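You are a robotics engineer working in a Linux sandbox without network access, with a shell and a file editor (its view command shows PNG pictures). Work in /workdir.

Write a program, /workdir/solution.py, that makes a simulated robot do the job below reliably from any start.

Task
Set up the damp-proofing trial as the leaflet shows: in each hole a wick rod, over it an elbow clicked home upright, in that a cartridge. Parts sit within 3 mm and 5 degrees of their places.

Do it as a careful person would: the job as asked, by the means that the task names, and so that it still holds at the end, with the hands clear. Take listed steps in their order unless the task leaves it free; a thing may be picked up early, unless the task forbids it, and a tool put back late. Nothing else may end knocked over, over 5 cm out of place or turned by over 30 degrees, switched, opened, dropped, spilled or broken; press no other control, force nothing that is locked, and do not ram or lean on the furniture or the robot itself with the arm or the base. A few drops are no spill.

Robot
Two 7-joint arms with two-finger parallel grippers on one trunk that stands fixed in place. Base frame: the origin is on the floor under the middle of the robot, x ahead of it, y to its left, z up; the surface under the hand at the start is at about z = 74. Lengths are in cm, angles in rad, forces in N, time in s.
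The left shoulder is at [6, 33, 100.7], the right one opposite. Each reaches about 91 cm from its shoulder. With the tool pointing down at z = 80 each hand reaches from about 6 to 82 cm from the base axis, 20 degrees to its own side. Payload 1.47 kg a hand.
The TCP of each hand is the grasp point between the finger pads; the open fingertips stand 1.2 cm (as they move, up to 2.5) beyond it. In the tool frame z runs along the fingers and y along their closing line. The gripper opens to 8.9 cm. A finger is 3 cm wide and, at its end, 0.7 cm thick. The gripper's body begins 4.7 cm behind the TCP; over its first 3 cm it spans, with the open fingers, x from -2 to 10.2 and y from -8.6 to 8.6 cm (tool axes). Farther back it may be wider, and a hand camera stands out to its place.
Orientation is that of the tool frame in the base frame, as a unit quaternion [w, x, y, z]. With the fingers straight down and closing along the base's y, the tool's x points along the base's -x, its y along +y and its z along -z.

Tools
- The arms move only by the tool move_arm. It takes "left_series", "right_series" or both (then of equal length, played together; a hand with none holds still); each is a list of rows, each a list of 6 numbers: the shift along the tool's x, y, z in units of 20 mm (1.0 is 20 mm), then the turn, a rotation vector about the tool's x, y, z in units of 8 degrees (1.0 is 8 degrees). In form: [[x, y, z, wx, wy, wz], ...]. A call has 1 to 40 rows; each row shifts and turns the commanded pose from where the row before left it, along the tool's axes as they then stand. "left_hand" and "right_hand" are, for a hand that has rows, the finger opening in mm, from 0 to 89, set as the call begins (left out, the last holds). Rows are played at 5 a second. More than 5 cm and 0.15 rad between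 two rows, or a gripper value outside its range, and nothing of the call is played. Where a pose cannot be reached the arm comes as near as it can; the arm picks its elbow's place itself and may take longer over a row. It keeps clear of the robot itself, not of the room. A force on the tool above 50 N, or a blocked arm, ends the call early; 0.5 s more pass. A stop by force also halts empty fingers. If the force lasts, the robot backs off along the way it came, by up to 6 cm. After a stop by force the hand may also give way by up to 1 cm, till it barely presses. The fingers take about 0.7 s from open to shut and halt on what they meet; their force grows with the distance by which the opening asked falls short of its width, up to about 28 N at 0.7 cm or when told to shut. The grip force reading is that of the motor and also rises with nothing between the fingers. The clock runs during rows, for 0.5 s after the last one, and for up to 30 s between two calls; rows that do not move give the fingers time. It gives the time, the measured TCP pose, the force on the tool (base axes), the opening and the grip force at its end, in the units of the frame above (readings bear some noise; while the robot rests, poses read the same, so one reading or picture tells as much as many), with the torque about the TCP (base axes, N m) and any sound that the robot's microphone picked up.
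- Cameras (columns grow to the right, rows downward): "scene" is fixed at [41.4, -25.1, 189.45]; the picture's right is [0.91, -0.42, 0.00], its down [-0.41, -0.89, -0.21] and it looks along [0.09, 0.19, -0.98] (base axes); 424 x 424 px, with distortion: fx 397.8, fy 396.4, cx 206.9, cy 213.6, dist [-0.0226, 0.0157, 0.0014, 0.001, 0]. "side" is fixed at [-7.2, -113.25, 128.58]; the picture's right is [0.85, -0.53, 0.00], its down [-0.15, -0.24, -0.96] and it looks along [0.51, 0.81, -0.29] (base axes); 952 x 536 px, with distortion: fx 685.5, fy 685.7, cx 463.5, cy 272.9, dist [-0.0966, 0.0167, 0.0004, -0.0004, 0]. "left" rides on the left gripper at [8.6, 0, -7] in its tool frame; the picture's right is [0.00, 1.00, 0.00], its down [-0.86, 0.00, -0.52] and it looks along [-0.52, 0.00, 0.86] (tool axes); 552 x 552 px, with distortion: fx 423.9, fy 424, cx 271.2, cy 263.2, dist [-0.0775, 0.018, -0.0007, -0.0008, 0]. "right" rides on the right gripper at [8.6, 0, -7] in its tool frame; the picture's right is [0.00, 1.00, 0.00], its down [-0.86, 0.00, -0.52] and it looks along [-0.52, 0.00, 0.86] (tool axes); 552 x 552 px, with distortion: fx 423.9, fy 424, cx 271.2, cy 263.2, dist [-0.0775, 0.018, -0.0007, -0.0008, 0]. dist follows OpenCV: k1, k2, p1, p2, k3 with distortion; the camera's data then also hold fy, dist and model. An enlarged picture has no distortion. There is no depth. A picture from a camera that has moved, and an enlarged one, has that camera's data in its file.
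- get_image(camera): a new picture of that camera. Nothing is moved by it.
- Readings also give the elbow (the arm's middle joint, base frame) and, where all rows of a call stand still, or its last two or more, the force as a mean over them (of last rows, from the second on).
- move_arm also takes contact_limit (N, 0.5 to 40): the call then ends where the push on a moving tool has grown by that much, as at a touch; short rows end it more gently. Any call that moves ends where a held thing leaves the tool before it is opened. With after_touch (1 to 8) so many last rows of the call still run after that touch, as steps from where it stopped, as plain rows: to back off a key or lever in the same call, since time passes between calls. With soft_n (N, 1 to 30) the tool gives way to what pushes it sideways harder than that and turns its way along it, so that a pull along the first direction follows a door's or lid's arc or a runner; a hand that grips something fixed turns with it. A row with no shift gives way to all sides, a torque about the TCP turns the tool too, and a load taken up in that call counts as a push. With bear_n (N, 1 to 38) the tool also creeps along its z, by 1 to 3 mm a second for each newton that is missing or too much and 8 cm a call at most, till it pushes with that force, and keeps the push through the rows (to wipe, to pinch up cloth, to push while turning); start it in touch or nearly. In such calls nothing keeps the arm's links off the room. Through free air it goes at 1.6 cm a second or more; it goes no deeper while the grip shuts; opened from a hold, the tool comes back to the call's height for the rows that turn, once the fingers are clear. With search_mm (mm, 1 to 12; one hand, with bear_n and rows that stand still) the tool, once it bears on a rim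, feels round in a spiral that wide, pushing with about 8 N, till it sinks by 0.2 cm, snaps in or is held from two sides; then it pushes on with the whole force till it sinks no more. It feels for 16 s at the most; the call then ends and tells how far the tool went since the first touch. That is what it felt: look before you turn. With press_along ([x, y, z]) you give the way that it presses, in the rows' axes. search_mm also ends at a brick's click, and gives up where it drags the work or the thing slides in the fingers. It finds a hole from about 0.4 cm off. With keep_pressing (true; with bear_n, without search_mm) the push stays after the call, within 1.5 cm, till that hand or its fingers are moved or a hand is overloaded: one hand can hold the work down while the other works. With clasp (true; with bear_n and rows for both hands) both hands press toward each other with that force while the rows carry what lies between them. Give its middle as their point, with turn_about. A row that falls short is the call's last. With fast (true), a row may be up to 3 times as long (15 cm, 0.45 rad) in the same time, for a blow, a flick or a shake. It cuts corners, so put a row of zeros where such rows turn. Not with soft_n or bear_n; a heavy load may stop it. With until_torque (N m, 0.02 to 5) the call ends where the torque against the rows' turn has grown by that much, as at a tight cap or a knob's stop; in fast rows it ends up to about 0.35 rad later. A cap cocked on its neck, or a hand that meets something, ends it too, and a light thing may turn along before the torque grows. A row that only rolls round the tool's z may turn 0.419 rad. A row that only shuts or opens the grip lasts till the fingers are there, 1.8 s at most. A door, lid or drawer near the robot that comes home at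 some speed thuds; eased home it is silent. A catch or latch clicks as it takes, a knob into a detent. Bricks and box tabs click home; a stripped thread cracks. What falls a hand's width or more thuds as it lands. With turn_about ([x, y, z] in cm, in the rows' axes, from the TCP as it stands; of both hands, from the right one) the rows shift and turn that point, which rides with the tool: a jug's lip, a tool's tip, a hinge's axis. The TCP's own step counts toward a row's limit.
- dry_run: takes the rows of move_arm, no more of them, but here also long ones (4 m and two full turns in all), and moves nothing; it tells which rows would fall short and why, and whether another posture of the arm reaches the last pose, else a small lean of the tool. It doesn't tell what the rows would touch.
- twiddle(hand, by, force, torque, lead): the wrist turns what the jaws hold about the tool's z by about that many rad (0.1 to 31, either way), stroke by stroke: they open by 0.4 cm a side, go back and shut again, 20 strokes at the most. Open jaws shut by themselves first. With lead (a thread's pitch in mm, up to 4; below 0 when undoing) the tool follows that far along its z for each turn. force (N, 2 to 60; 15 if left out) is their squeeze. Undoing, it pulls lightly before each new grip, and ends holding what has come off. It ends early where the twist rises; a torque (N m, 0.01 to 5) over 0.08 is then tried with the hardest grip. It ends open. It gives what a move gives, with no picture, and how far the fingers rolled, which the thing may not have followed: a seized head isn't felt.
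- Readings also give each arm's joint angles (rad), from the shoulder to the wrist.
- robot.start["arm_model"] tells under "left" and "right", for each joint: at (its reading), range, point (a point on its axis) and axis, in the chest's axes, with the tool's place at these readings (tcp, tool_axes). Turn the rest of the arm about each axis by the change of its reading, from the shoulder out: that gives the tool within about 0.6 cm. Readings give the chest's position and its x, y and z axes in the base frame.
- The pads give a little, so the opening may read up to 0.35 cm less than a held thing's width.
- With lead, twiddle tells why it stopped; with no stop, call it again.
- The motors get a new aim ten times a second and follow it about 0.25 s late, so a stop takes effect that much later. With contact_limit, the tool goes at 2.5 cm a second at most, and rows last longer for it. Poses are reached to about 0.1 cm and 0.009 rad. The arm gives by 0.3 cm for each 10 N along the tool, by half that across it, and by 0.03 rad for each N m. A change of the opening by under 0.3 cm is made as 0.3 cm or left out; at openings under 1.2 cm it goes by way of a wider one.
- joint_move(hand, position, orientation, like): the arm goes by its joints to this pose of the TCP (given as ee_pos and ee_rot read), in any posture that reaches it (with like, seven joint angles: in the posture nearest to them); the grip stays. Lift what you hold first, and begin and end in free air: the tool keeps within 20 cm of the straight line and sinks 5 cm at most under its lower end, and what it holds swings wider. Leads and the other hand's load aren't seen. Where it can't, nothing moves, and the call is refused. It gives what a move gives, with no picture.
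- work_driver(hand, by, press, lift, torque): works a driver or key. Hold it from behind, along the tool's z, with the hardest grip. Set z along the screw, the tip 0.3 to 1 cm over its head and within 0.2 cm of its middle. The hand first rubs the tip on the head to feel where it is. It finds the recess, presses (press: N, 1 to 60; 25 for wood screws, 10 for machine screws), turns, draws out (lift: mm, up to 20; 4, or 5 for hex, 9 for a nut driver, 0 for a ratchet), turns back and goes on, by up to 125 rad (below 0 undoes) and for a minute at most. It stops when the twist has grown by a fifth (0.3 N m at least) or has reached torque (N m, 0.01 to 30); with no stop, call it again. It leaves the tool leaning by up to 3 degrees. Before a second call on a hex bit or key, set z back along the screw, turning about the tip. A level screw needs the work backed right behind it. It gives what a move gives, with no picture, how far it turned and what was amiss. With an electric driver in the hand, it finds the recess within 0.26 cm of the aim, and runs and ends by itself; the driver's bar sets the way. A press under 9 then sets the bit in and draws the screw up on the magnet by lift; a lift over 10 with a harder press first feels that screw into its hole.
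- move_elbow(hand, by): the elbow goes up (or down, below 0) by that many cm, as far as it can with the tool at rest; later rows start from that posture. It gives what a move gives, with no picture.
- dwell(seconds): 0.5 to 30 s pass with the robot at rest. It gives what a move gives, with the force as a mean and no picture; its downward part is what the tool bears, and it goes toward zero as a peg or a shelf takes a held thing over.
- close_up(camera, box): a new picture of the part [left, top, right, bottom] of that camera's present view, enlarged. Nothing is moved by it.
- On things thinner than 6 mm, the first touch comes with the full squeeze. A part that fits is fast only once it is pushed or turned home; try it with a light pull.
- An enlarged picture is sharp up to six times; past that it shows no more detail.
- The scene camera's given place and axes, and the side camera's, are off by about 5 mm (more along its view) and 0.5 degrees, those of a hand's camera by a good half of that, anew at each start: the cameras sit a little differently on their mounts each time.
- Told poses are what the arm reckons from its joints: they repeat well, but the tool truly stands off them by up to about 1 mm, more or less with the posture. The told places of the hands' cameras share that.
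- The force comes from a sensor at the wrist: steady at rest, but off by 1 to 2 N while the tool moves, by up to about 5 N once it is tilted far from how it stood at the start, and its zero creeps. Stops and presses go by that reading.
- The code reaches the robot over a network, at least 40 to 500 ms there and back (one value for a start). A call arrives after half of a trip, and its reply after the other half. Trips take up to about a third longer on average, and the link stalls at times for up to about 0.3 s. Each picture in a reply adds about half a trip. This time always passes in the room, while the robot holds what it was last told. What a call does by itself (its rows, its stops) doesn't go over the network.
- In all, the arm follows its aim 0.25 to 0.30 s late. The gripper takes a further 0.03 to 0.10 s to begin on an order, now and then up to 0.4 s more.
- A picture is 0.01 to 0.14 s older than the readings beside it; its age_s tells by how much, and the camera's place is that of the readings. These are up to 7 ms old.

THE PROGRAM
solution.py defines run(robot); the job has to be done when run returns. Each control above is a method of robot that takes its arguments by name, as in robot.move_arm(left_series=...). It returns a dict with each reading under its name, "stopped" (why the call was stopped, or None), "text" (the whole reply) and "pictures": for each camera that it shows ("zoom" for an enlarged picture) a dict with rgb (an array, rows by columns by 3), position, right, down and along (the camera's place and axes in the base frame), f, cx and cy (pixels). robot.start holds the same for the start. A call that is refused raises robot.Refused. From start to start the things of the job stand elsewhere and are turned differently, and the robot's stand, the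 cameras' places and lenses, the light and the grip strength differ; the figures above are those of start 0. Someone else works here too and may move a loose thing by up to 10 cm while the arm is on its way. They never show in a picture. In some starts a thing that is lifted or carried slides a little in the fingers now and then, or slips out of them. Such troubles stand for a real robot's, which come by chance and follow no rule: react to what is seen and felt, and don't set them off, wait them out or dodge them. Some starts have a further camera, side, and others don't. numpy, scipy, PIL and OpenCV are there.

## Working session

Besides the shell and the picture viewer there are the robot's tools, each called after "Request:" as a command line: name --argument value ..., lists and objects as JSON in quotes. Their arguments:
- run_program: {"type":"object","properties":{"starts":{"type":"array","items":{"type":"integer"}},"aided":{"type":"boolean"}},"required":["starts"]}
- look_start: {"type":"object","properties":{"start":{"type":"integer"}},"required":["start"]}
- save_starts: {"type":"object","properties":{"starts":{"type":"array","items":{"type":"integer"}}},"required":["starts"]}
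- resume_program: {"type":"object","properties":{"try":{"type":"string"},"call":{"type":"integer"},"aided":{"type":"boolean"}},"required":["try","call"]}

Start 0 reads:
time: 0.0
left_ee_pos: [42.54, 18.2, 107.71]
left_ee_rot: [0.0, 0.001, 1.0, 0.0]
left_ft_force: [0.0, 0.0, 0.0]
left_torque: [0.0, 0.0, 0.0]
left_finger_gap: 8.88
left_finger_force: 0.1
left_joint angles: [1.353, -0.435, -0.773, 2.009, -0.3, 1.459, -2.48]
left_elbow: [7.71, 42.52, 128.9]
right_ee_pos: [36.55, -14.08, 108.64]
right_ee_rot: [0.0, 0.0, 1.0, 0.0]
right_ft_force: [0.0, 0.0, 0.0]
right_torque: [0.0, 0.0, 0.0]
right_finger_gap: 8.88
right_finger_force: 0.1
right_joint angles: [0.995, -0.431, -0.344, 2.089, -0.141, 1.463, -2.445]
right_elbow: [3.2, -40.5, 129.39]
chest position: [0.0, -0.01, 100.72]
chest axes: [[1.0, 0.0, 0.0], [0.0, 1.0, 0.0], [0.0, 0.0, 1.0]]
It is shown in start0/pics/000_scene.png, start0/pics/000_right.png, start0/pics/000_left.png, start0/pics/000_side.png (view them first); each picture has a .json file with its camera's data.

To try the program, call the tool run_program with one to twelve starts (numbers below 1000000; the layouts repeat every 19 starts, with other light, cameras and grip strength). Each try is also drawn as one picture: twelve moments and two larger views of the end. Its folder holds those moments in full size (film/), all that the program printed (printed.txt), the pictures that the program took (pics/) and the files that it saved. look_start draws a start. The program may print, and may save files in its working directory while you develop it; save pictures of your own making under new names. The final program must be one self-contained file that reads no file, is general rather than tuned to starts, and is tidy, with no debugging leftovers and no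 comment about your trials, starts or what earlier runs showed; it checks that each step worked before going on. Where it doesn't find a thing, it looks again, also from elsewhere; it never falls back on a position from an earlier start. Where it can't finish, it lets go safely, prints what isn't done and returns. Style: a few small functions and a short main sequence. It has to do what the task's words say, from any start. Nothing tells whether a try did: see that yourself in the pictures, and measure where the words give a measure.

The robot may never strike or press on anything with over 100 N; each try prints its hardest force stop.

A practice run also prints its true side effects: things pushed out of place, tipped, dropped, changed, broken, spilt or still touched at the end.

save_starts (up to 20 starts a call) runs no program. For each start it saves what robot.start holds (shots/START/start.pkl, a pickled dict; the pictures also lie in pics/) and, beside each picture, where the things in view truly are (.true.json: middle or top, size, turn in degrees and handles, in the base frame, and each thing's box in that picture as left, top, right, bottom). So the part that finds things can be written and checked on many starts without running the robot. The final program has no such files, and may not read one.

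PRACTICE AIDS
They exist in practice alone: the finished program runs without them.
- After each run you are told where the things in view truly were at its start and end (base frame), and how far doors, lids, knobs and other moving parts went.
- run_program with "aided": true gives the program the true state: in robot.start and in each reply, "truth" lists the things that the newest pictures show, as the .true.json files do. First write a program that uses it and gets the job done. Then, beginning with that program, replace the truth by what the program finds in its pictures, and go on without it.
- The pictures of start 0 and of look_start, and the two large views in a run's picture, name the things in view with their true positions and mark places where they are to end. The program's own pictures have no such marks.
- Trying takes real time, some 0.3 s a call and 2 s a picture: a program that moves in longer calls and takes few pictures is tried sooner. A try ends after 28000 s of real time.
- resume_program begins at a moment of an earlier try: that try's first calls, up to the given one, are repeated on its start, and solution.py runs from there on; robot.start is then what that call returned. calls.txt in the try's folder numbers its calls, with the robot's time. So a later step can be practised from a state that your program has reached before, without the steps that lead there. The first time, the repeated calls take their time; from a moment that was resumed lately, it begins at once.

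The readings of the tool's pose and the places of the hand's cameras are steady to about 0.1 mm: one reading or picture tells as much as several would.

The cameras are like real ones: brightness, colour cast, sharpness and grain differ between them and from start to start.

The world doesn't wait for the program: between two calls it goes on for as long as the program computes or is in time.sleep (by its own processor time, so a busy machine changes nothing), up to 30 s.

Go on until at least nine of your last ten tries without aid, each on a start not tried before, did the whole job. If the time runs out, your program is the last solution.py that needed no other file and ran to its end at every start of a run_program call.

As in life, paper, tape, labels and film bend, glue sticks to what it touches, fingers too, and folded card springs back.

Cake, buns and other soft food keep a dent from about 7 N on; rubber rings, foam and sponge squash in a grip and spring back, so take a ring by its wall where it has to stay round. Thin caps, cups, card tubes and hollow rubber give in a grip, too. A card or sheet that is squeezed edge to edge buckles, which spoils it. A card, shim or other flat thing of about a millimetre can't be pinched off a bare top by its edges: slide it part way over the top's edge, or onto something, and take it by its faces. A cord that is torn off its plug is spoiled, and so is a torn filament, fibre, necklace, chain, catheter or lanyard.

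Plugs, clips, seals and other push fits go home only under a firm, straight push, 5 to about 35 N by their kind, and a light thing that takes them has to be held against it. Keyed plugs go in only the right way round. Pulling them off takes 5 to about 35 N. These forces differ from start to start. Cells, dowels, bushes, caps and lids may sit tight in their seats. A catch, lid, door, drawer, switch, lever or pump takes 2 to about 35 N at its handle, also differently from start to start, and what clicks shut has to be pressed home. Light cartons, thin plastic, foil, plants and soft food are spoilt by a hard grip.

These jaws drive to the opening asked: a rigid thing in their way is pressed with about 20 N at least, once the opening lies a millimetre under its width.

```bash
cd /workdir; ls -laR . | head -60; cat start0/pics/*.json
```

```text
.:
total 16
drwxr-xr-x  4 agent agent 4096 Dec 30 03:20 .
drwxr-xr-x 22 root  root  4096 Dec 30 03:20 ..
drwxr-xr-x  2 agent agent 4096 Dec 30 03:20 pics
drwxr-xr-x  3 agent agent 4096 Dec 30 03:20 start0

./pics:
total 8
drwxr-xr-x 2 agent agent 4096 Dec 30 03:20 .
drwxr-xr-x 4 agent agent 4096 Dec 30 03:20 ..

./start0:
total 12
drwxr-xr-x 3 agent agent 4096 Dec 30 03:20 .
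drwxr-xr-x 4 agent agent 4096 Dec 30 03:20 ..
drwxr-xr-x 2 agent agent 4096 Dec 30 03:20 pics

./start0/pics:
total 1812
drwxr-xr-x 2 agent agent   4096 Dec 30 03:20 .
drwxr-xr-x 3 agent agent   4096 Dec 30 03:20 ..
-rw-r--r-- 1 agent agent    270 Jan  1  1970 000_left.json
-rw-r--r-- 1 agent agent 421202 Jan  1  1970 000_left.png
-rw-r--r-- 1 agent agent    272 Jan  1  1970 000_right.json
-rw-r--r-- 1 agent agent 364599 Jan  1  1970 000_right.png
-rw-r--r-- 1 agent agent    272 Jan  1  1970 000_scene.json
-rw-r--r-- 1 agent agent 298791 Jan  1  1970 000_scene.png
-rw-r--r-- 1 agent agent    275 Jan  1  1970 000_side.json
-rw-r--r-- 1 agent agent 741376 Jan  1  1970 000_side.png
{"position": [33.87, 18.14, 114.63], "right": [-0.0003, 1.0, 0.0005], "down": [0.8561, -0.0, 0.5168], "along": [0.5168, 0.0006, -0.8561], "f": 423.9, "cx": 271.2, "cy": 263.2, "fy": 424.0, "dist": [-0.0775, 0.018, -0.0007, -0.0008, 0], "model": "radial", "age_s": 0.038}{"position": [27.91, -14.03, 115.66], "right": [-0.0007, 1.0, 0.0002], "down": [0.8561, 0.0004, 0.5168], "along": [0.5169, 0.0006, -0.8561], "f": 423.9, "cx": 271.2, "cy": 263.2, "fy": 424.0, "dist": [-0.0775, 0.018, -0.0007, -0.0008, 0], "model": "radial", "age_s": 0.05}{"position": [41.4, -25.1, 189.45], "right": [0.9083, -0.4182, 0.0], "down": [-0.4087, -0.8878, -0.2116], "along": [0.0885, 0.1922, -0.9773], "f": 397.8, "cx": 206.9, "cy": 213.6, "fy": 396.4, "dist": [-0.0226, 0.0157, 0.0014, 0.001, 0], "model": "radial", "age_s": 0.049}{"position": [-7.2, -113.25, 128.58], "right": [0.8452, -0.5344, 0.0], "down": [-0.1531, -0.2421, -0.9581], "along": [0.512, 0.8098, -0.2864], "f": 685.5, "cx": 463.5, "cy": 272.9, "fy": 685.7, "dist": [-0.0966, 0.0167, 0.0004, -0.0004, 0], "model": "radial", "age_s": 0.055}
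```

View /workdir/start0/pics/000_scene.png

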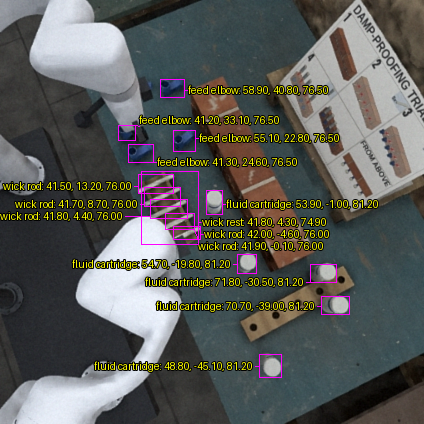

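View /workdir/start0/pics/000_right.png

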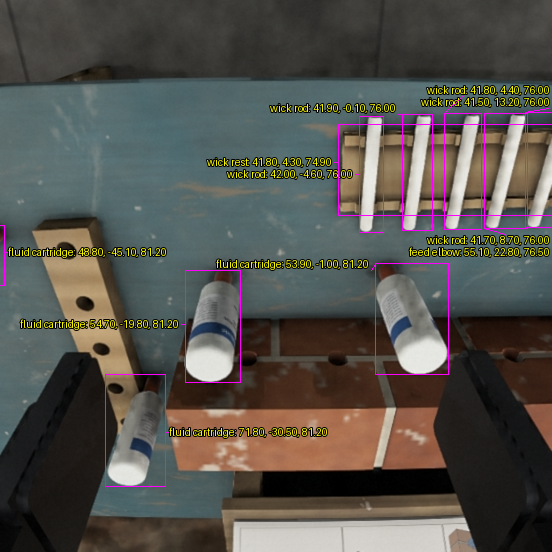

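View /workdir/start0/pics/000_left.png

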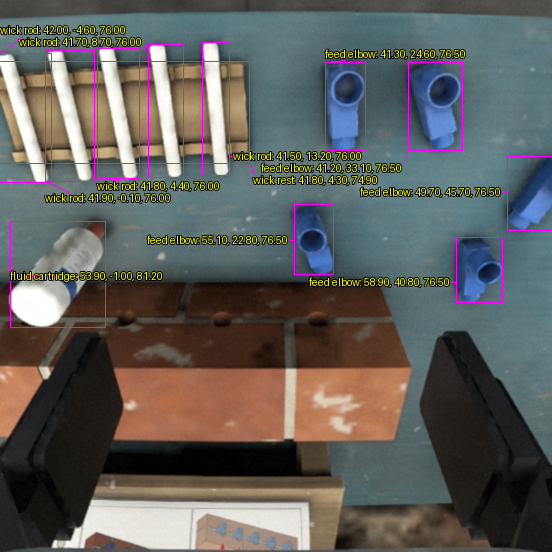

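View /workdir/start0/pics/000_side.png

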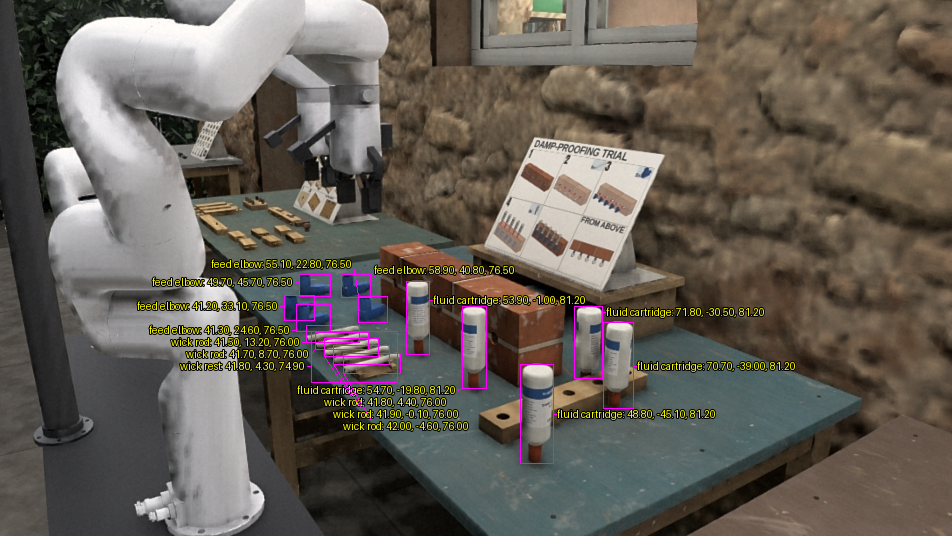

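Request:
save_starts --starts '[0,1,2,3,4,5,6,7,8,9,10,11,12,13,14,15,16,17,18]'

```text
shots/0: start.pkl, pics/000_scene.true.json, pics/000_right.true.json, pics/000_left.true.json, pics/000_side.true.json
shots/1: start.pkl, pics/000_scene.true.json, pics/000_right.true.json, pics/000_left.true.json, pics/000_side.true.json
shots/2: start.pkl, pics/000_scene.true.json, pics/000_right.true.json, pics/000_left.true.json, pics/000_side.true.json
shots/3: start.pkl, pics/000_scene.true.json, pics/000_right.true.json, pics/000_left.true.json, pics/000_side.true.json
shots/4: start.pkl, pics/000_scene.true.json, pics/000_right.true.json, pics/000_left.true.json, pics/000_side.true.json
shots/5: start.pkl, pics/000_scene.true.json, pics/000_right.true.json, pics/000_left.true.json, pics/000_side.true.json
shots/6: start.pkl, pics/000_scene.true.json, pics/000_right.true.json, pics/000_left.true.json, pics/000_side.true.json
shots/7: start.pkl, pics/000_scene.true.json, pics/000_right.true.json, pics/000_left.true.json, pics/000_side.true.json
shots/8: start.pkl, pics/000_scene.true.json, pics/000_right.true.json, pics/000_left.true.json, pics/000_side.true.json
shots/9: start.pkl, pics/000_scene.true.json, pics/000_right.true.json, pics/000_left.true.json, pics/000_side.true.json
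shots/10: start.pkl, pics/000_scene.true.json, pics/000_right.true.json, pics/000_left.true.json, pics/000_side.true.json
shots/11: start.pkl, pics/000_scene.true.json, pics/000_right.true.json, pics/000_left.true.json, pics/000_side.true.json
shots/12: start.pkl, pics/000_scene.true.json, pics/000_right.true.json, pics/000_left.true.json, pics/000_side.true.json
shots/13: start.pkl, pics/000_scene.true.json, pics/000_right.true.json, pics/000_left.true.json, pics/000_side.true.json
shots/14: start.pkl, pics/000_scene.true.json, pics/000_right.true.json, pics/000_left.true.json, pics/000_side.true.json
shots/15: start.pkl, pics/000_scene.true.json, pics/000_right.true.json, pics/000_left.true.json, pics/000_side.true.json
shots/16: start.pkl, pics/000_scene.true.json, pics/000_right.true.json, pics/000_left.true.json, pics/000_side.true.json
shots/17: start.pkl, pics/000_scene.true.json, pics/000_right.true.json, pics/000_left.true.json, pics/000_side.true.json
shots/18: start.pkl, pics/000_scene.true.json, pics/000_right.true.json, pics/000_left.true.json, pics/000_side.true.json
```

```bash
cd /workdir; nproc; free -g; python3 -c "import numpy, scipy, cv2, PIL, sys; print(sys.version, numpy.__version__, scipy.__version__, cv2.__version__, PIL.__version__)"; pip list 2>/dev/null
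```

```text
2
               total        used        free      shared  buff/cache   available
Mem:               3           0           3           0           0           3
Swap:              0           0           0
3.13.15 (main, Aug  5 2026, 12:25:43) [GCC 15.3.0] 2.3.5 1.16.1 4.12.0 12.3.0
```

```bash
cd /workdir; ls shots/0 shots/0/pics; cat shots/0/pics/000_side.true.json; echo; cat shots/0/pics/000_left.true.json; python3 -c "
import pickle
d=pickle.load(open('shots/0/start.pkl','rb'))
for k,v in d.items():
    if k=='pictures':
        for c,p in v.items(): print(c,{a:(b if a!='rgb' else b.shape) for a,b in p.items()})
    else: print(k,repr(v))
"
```

```text
shots/0:
pics
start.pkl

shots/0/pics:
000_left.json
000_left.png
000_left.true.json
000_right.json
000_right.png
000_right.true.json
000_scene.json
000_scene.png
000_scene.true.json
000_side.json
000_side.png
000_side.true.json
{"time_s": 0.0, "things": [{"name": "wick rod", "centre": [41.5, 13.2, 76.0], "size": [1.2, 1.2, 11.4], "yaw": -88.0, "tilt": 90, "foot_top_z": [75.3, 76.7], "box": [306, 325, 359, 342]}, {"name": "fluid cartridge", "centre": [70.7, -39.0, 81.2], "size": [4.2, 4.2, 14.5], "yaw": 169.0, "tilt": 0, "foot_top_z": [74.0, 88.5], "box": [603, 322, 633, 408]}, {"name": "wick rod", "centre": [41.7, 8.7, 76.0], "size": [1.2, 1.2, 11.4], "yaw": -88.0, "tilt": 90, "foot_top_z": [75.3, 76.7], "box": [315, 332, 368, 349]}, {"name": "fluid cartridge", "centre": [54.7, -19.8, 81.2], "size": [4.2, 4.2, 14.5], "yaw": -169.0, "tilt": 0, "foot_top_z": [74.0, 88.5], "box": [462, 306, 486, 388]}, {"name": "wick rod", "centre": [41.8, 4.4, 76.0], "size": [1.2, 1.2, 11.4], "yaw": -88.0, "tilt": 90, "foot_top_z": [75.3, 76.7], "box": [324, 338, 378, 356]}, {"name": "fluid cartridge", "centre": [53.9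, -1.0, 81.2], "size": [4.2, 4.2, 14.5], "yaw": 83.0, "tilt": 0, "foot_top_z": [74.0, 88.5], "box": [406, 281, 429, 354]}, {"name": "wick rod", "centre": [41.9, -0.1, 76.0], "size": [1.2, 1.2, 11.4], "yaw": -88.0, "tilt": 90, "foot_top_z": [75.3, 76.7], "box": [333, 345, 389, 364]}, {"name": "fluid cartridge", "centre": [48.8, -45.1, 81.2], "size": [4.2, 4.2, 14.5], "yaw": 31.0, "tilt": 0, "foot_top_z": [74.0, 88.5], "box": [520, 364, 553, 463]}, {"name": "wick rod", "centre": [42.0, -4.6, 76.0], "size": [1.2, 1.2, 11.4], "yaw": -88.0, "tilt": 90, "foot_top_z": [75.3, 76.7], "box": [343, 353, 400, 373]}, {"name": "fluid cartridge", "centre": [71.8, -30.5, 81.2], "size": [4.2, 4.2, 14.5], "yaw": 113.0, "tilt": 0, "foot_top_z": [74.0, 88.5], "box": [574, 306, 602, 378]}, {"name": "feed elbow", "centre": [49.7, 45.7, 76.5], "size": [2.7, 5.1, 7.3], "yaw": -114.0, "tilt": 90, "foot_top_z": [74.0, 79.1], "box": [299, 274, 330, 296]}, {"name": "feed elbow", "centre": [41.3, 24.6, 76.5], "size": [2.7, 5.1, 7.3], "yaw": -83.0, "tilt": 90, "foot_top_z": [74.0, 79.1], "box": [296, 304, 330, 331]}, {"name": "feed elbow", "centre": [41.2, 33.1, 76.5], "size": [2.7, 5.1, 7.3], "yaw": -67.0, "tilt": 90, "foot_top_z": [74.0, 79.1], "box": [284, 295, 314, 320]}, {"name": "feed elbow", "centre": [58.9, 40.8, 76.5], "size": [2.7, 5.1, 7.3], "yaw": -81.0, "tilt": 90, "foot_top_z": [74.0, 79.1], "box": [341, 274, 370, 297]}, {"name": "feed elbow", "centre": [55.1, 22.8, 76.5], "size": [2.7, 5.1, 7.3], "yaw": -72.0, "tilt": 90, "foot_top_z": [74.0, 79.1], "box": [358, 296, 387, 322]}, {"name": "wick rest", "centre": [41.8, 4.3, 74.9], "size": [23.0, 8.0, 1.9], "yaw": -88.0, "tilt": 0, "foot_top_z": [74.0, 75.9], "box": [311, 331, 397, 382]}]}
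{"time_s": 0.0, "things": [{"name": "wick rod", "centre": [41.5, 13.2, 76.0], "size": [1.2, 1.2, 11.4], "yaw": -88.0, "tilt": 90, "foot_top_z": [75.3, 76.7], "box": [202, 42, 229, 175]}, {"name": "fluid cartridge", "centre": [70.7, -39.0, 81.2], "size": [4.2, 4.2, 14.5], "yaw": 169.0, "tilt": 0, "foot_top_z": [74.0, 88.5]}, {"name": "wick rod", "centre": [41.7, 8.7, 76.0], "size": [1.2, 1.2, 11.4], "yaw": -88.0, "tilt": 90, "foot_top_z": [75.3, 76.7], "box": [148, 44, 183, 177]}, {"name": "fluid cartridge", "centre": [54.7, -19.8, 81.2], "size": [4.2, 4.2, 14.5], "yaw": -169.0, "tilt": 0, "foot_top_z": [74.0, 88.5]}, {"name": "wick rod", "centre": [41.8, 4.4, 76.0], "size": [1.2, 1.2, 11.4], "yaw": -88.0, "tilt": 90, "foot_top_z": [75.3, 76.7], "box": [97, 48, 139, 178]}, {"name": "fluid cartridge", "centre": [53.9, -1.0, 81.2], "size": [4.2, 4.2, 14.5], "yaw": 83.0, "tilt": 0, "foot_top_z": [74.0, 88.5], "box": [10, 221, 105, 327]}, {"name": "wick rod", "centre": [41.9, -0.1, 76.0], "size": [1.2, 1.2, 11.4], "yaw": -88.0, "tilt": 90, "foot_top_z": [75.3, 76.7], "box": [45, 50, 94, 181]}, {"name": "fluid cartridge", "centre": [48.8, -45.1, 81.2], "size": [4.2, 4.2, 14.5], "yaw": 31.0, "tilt": 0, "foot_top_z": [74.0, 88.5]}, {"name": "wick rod", "centre": [42.0, -4.6, 76.0], "size": [1.2, 1.2, 11.4], "yaw": -88.0, "tilt": 90, "foot_top_z": [75.3, 76.7], "box": [-5, 53, 51, 182]}, {"name": "fluid cartridge", "centre": [71.8, -30.5, 81.2], "size": [4.2, 4.2, 14.5], "yaw": 113.0, "tilt": 0, "foot_top_z": [74.0, 88.5]}, {"name": "feed elbow", "centre": [49.7, 45.7, 76.5], "size": [2.7, 5.1, 7.3], "yaw": -114.0, "tilt": 90, "foot_top_z": [74.0, 79.1], "box": [507, 156, 571, 230]}, {"name": "feed elbow", "centre": [41.3, 24.6, 76.5], "size": [2.7, 5.1, 7.3], "yaw": -83.0, "tilt":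 90, "foot_top_z": [74.0, 79.1], "box": [325, 62, 365, 150]}, {"name": "feed elbow", "centre": [41.2, 33.1, 76.5], "size": [2.7, 5.1, 7.3], "yaw": -67.0, "tilt": 90, "foot_top_z": [74.0, 79.1], "box": [408, 62, 462, 150]}, {"name": "feed elbow", "centre": [58.9, 40.8, 76.5], "size": [2.7, 5.1, 7.3], "yaw": -81.0, "tilt": 90, "foot_top_z": [74.0, 79.1], "box": [456, 237, 502, 302]}, {"name": "feed elbow", "centre": [55.1, 22.8, 76.5], "size": [2.7, 5.1, 7.3], "yaw": -72.0, "tilt": 90, "foot_top_z": [74.0, 79.1], "box": [294, 204, 333, 274]}, {"name": "wick rest", "centre": [41.8, 4.3, 74.9], "size": [23.0, 8.0, 1.9], "yaw": -88.0, "tilt": 0, "foot_top_z": [74.0, 75.9], "box": [-14, 61, 249, 163]}]}stopped None
text 'time: 0.0\nleft_ee_pos: [42.54, 18.2, 107.71]\nleft_ee_rot: [0.0, 0.001, 1.0, 0.0]\nleft_ft_force: [0.0, 0.0, 0.0]\nleft_torque: [0.0, 0.0, 0.0]\nleft_finger_gap: 8.88\nleft_finger_force: 0.1\nleft_joint angles: [1.353, -0.435, -0.773, 2.009, -0.3, 1.459, -2.48]\nleft_elbow: [7.71, 42.52, 128.9]\nright_ee_pos: [36.55, -14.08, 108.64]\nright_ee_rot: [0.0, 0.0, 1.0, 0.0]\nright_ft_force: [0.0, 0.0, 0.0]\nright_torque: [0.0, 0.0, 0.0]\nright_finger_gap: 8.88\nright_finger_force: 0.1\nright_joint angles: [0.995, -0.431, -0.344, 2.089, -0.141, 1.463, -2.445]\nright_elbow: [3.2, -40.5, 129.39]\nchest position: [0.0, -0.01, 100.72]\nchest axes: [[1.0, 0.0, 0.0], [0.0, 1.0, 0.0], [0.0, 0.0, 1.0]]'
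time 0.0
left_ee_pos [42.54, 18.2, 107.71]
left_ee_rot [0.0, 0.001, 1.0, 0.0]
left_ft_force [0.0, 0.0, 0.0]
left_torque [0.0, 0.0, 0.0]
left_finger_gap 8.88
left_finger_force 0.1
left_joint angles [1.353, -0.435, -0.773, 2.009, -0.3, 1.459, -2.48]
left_elbow [7.71, 42.52, 128.9]
right_ee_pos [36.55, -14.08, 108.64]
right_ee_rot [0.0, 0.0, 1.0, 0.0]
right_ft_force [0.0, 0.0, 0.0]
right_torque [0.0, 0.0, 0.0]
right_finger_gap 8.88
right_finger_force 0.1
right_joint angles [0.995, -0.431, -0.344, 2.089, -0.141, 1.463, -2.445]
right_elbow [3.2, -40.5, 129.39]
chest position [0.0, -0.01, 100.72]
chest axes [[1.0, 0.0, 0.0], [0.0, 1.0, 0.0], [0.0, 0.0, 1.0]]
scene {'position': array([ 41.4 , -25.1 , 189.45]), 'right': array([ 0.9083, -0.4182,  0.    ]), 'down': array([-0.4087, -0.8878, -0.2116]), 'along': array([ 0.0885,  0.1922, -0.9773]), 'f': 397.8, 'cx': 206.9, 'cy': 213.6, 'fy': 396.4, 'dist': array([-0.0226,  0.0157,  0.0014,  0.001 ,  0.    ]), 'model': 'radial', 'age_s': 0.049, 'rgb': (424, 424, 3)}
right {'position': array([ 27.91, -14.03, 115.66]), 'right': array([-7.e-04,  1.e+00,  2.e-04]), 'down': array([8.561e-01, 4.000e-04, 5.168e-01]), 'along': array([ 5.169e-01,  6.000e-04, -8.561e-01]), 'f': 423.9, 'cx': 271.2, 'cy': 263.2, 'fy': 424.0, 'dist': array([-0.0775,  0.018 , -0.0007, -0.0008,  0.    ]), 'model': 'radial', 'age_s': 0.05, 'rgb': (552, 552, 3)}
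left {'position': array([ 33.87,  18.14, 114.63]), 'right': array([-3.e-04,  1.e+00,  5.e-04]), 'down': array([ 0.8561, -0.    ,  0.5168]), 'along': array([ 5.168e-01,  6.000e-04, -8.561e-01]), 'f': 423.9, 'cx': 271.2, 'cy': 263.2, 'fy': 424.0, 'dist': array([-0.0775,  0.018 , -0.0007, -0.0008,  0.    ]), 'model': 'radial', 'age_s': 0.038, 'rgb': (552, 552, 3)}
side {'position': array([  -7.2 , -113.25,  128.58]), 'right': array([ 0.8452, -0.5344,  0.    ]), 'down': array([-0.1531, -0.2421, -0.9581]), 'along': array([ 0.512 ,  0.8098, -0.2864]), 'f': 685.5, 'cx': 463.5, 'cy': 272.9, 'fy': 685.7, 'dist': array([-0.0966,  0.0167,  0.0004, -0.0004,  0.    ]), 'model': 'radial', 'age_s': 0.055, 'rgb': (536, 952, 3)}
arm_model {'left': {'at': [1.35333, -0.43441, -0.77353, 2.00818, -0.30002, 1.45979, -2.47959], 'range': [[-3.05433, 3.05433], [-2.02458, 2.05949], [-3.05433, 3.05433], [-0.05236, 3.15905], [-3.05433, 3.05433], [-1.65806, 3.10669], [-3.05433, 3.05433]], 'point': [[6.0, 33.0, 0.0], [6.0, 33.0, 0.0], [3.34, 45.04, 26.58], [7.66, 42.51, 28.16], [36.55, 22.86, 31.7], [36.55, 22.86, 31.7], [42.53, 18.18, 21.99]], 'axis': [[0.0, 0.0, -1.0], [0.9764, 0.2157, 0.0], [0.0908, -0.411, -0.9071], [0.5619, 0.7732, -0.2941], [-0.7833, 0.6116, 0.1115], [0.6154, 0.7882, -0.0004], [0.0007, -0.0001, 1.0]], 'slides': [False, False, False, False, False, False, False], 'tcp': [42.52, 18.19, 7.01], 'tool_axes': [[-1.0, 0.0009, 0.0007], [0.0009, 1.0, 0.0001], [-0.0007, 0.0001, -1.0]]}, 'right': {'at': [0.99414, -0.43179, -0.34313, 2.08916, -0.14172, 1.46328, -2.44556], 'range': [[-3.05433, 3.05433], [-2.02458, 2.05949], [-3.05433, 3.05433], [-0.05236, 3.15905], [-3.05433, 3.05433], [-1.65806, 3.10669], [-3.05433, 3.05433]], 'point': [[6.0, -33.0, 0.0], [6.0, -33.0, 0.0], [-0.68, -43.28,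 26.61], [3.24, -40.48, 28.68], [30.72, -18.96, 32.62], [30.72, -18.96, 32.62], [36.55, -14.09, 22.92]], 'axis': [[0.0, 0.0, 1.0], [-0.8383, 0.5452, 0.0], [-0.2281, -0.3508, 0.9082], [-0.6228, 0.7696, 0.1408], [0.7631, 0.6373, -0.1077], [-0.641, 0.7676, 0.0004], [-0.0005, 0.0, -1.0]], 'slides': [False, False, False, False, False, False, False], 'tcp': [36.54, -14.09, 7.94], 'tool_axes': [[-1.0, 0.0003, 0.0005], [0.0003, 1.0, 0.0], [-0.0005, 0.0, -1.0]]}}
```

```bash
cd /workdir; mkdir -p v; cat > mont.py <<'E'
import sys, cv2, numpy as np
def mont(files, cols, out, scale=1.0, labels=None):
    ims=[cv2.imread(f) if isinstance(f,str) else f for f in files]
    ims=[cv2.resize(i,None,fx=scale,fy=scale,interpolation=cv2.INTER_AREA if scale<1 else cv2.INTER_CUBIC) for i in ims]
    h=max(i.shape[0] for i in ims); w=max(i.shape[1] for i in ims)
    rows=(len(ims)+cols-1)//cols
    M=np.zeros((rows*h,cols*w,3),np.uint8)
    for k,i in enumerate(ims):
        i=i.copy()
        if labels: cv2.putText(i,str(labels[k]),(4,18),0,0.6,(0,255,255),2)
        M[k//cols*h:k//cols*h+i.shape[0],k%cols*w:k%cols*w+i.shape[1]]=i
    cv2.imwrite(out,M)
if __name__=='__main__':
    mont(sys.argv[4:],int(sys.argv[2]),sys.argv[1],float(sys.argv[3]),[f.split('/')[-1][:-4] for f in sys.argv[4:]])
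E
python3 -c "
from mont import *
mont([f'shots/{i}/pics/000_scene.png' for i in range(0,12)],4,'v/sc0.png',1,list(range(12)))
mont([f'shots/{i}/pics/000_scene.png' for i in range(12,19)],4,'v/sc1.png',1,list(range(12,19)))
"
```

```text
(no output)
```

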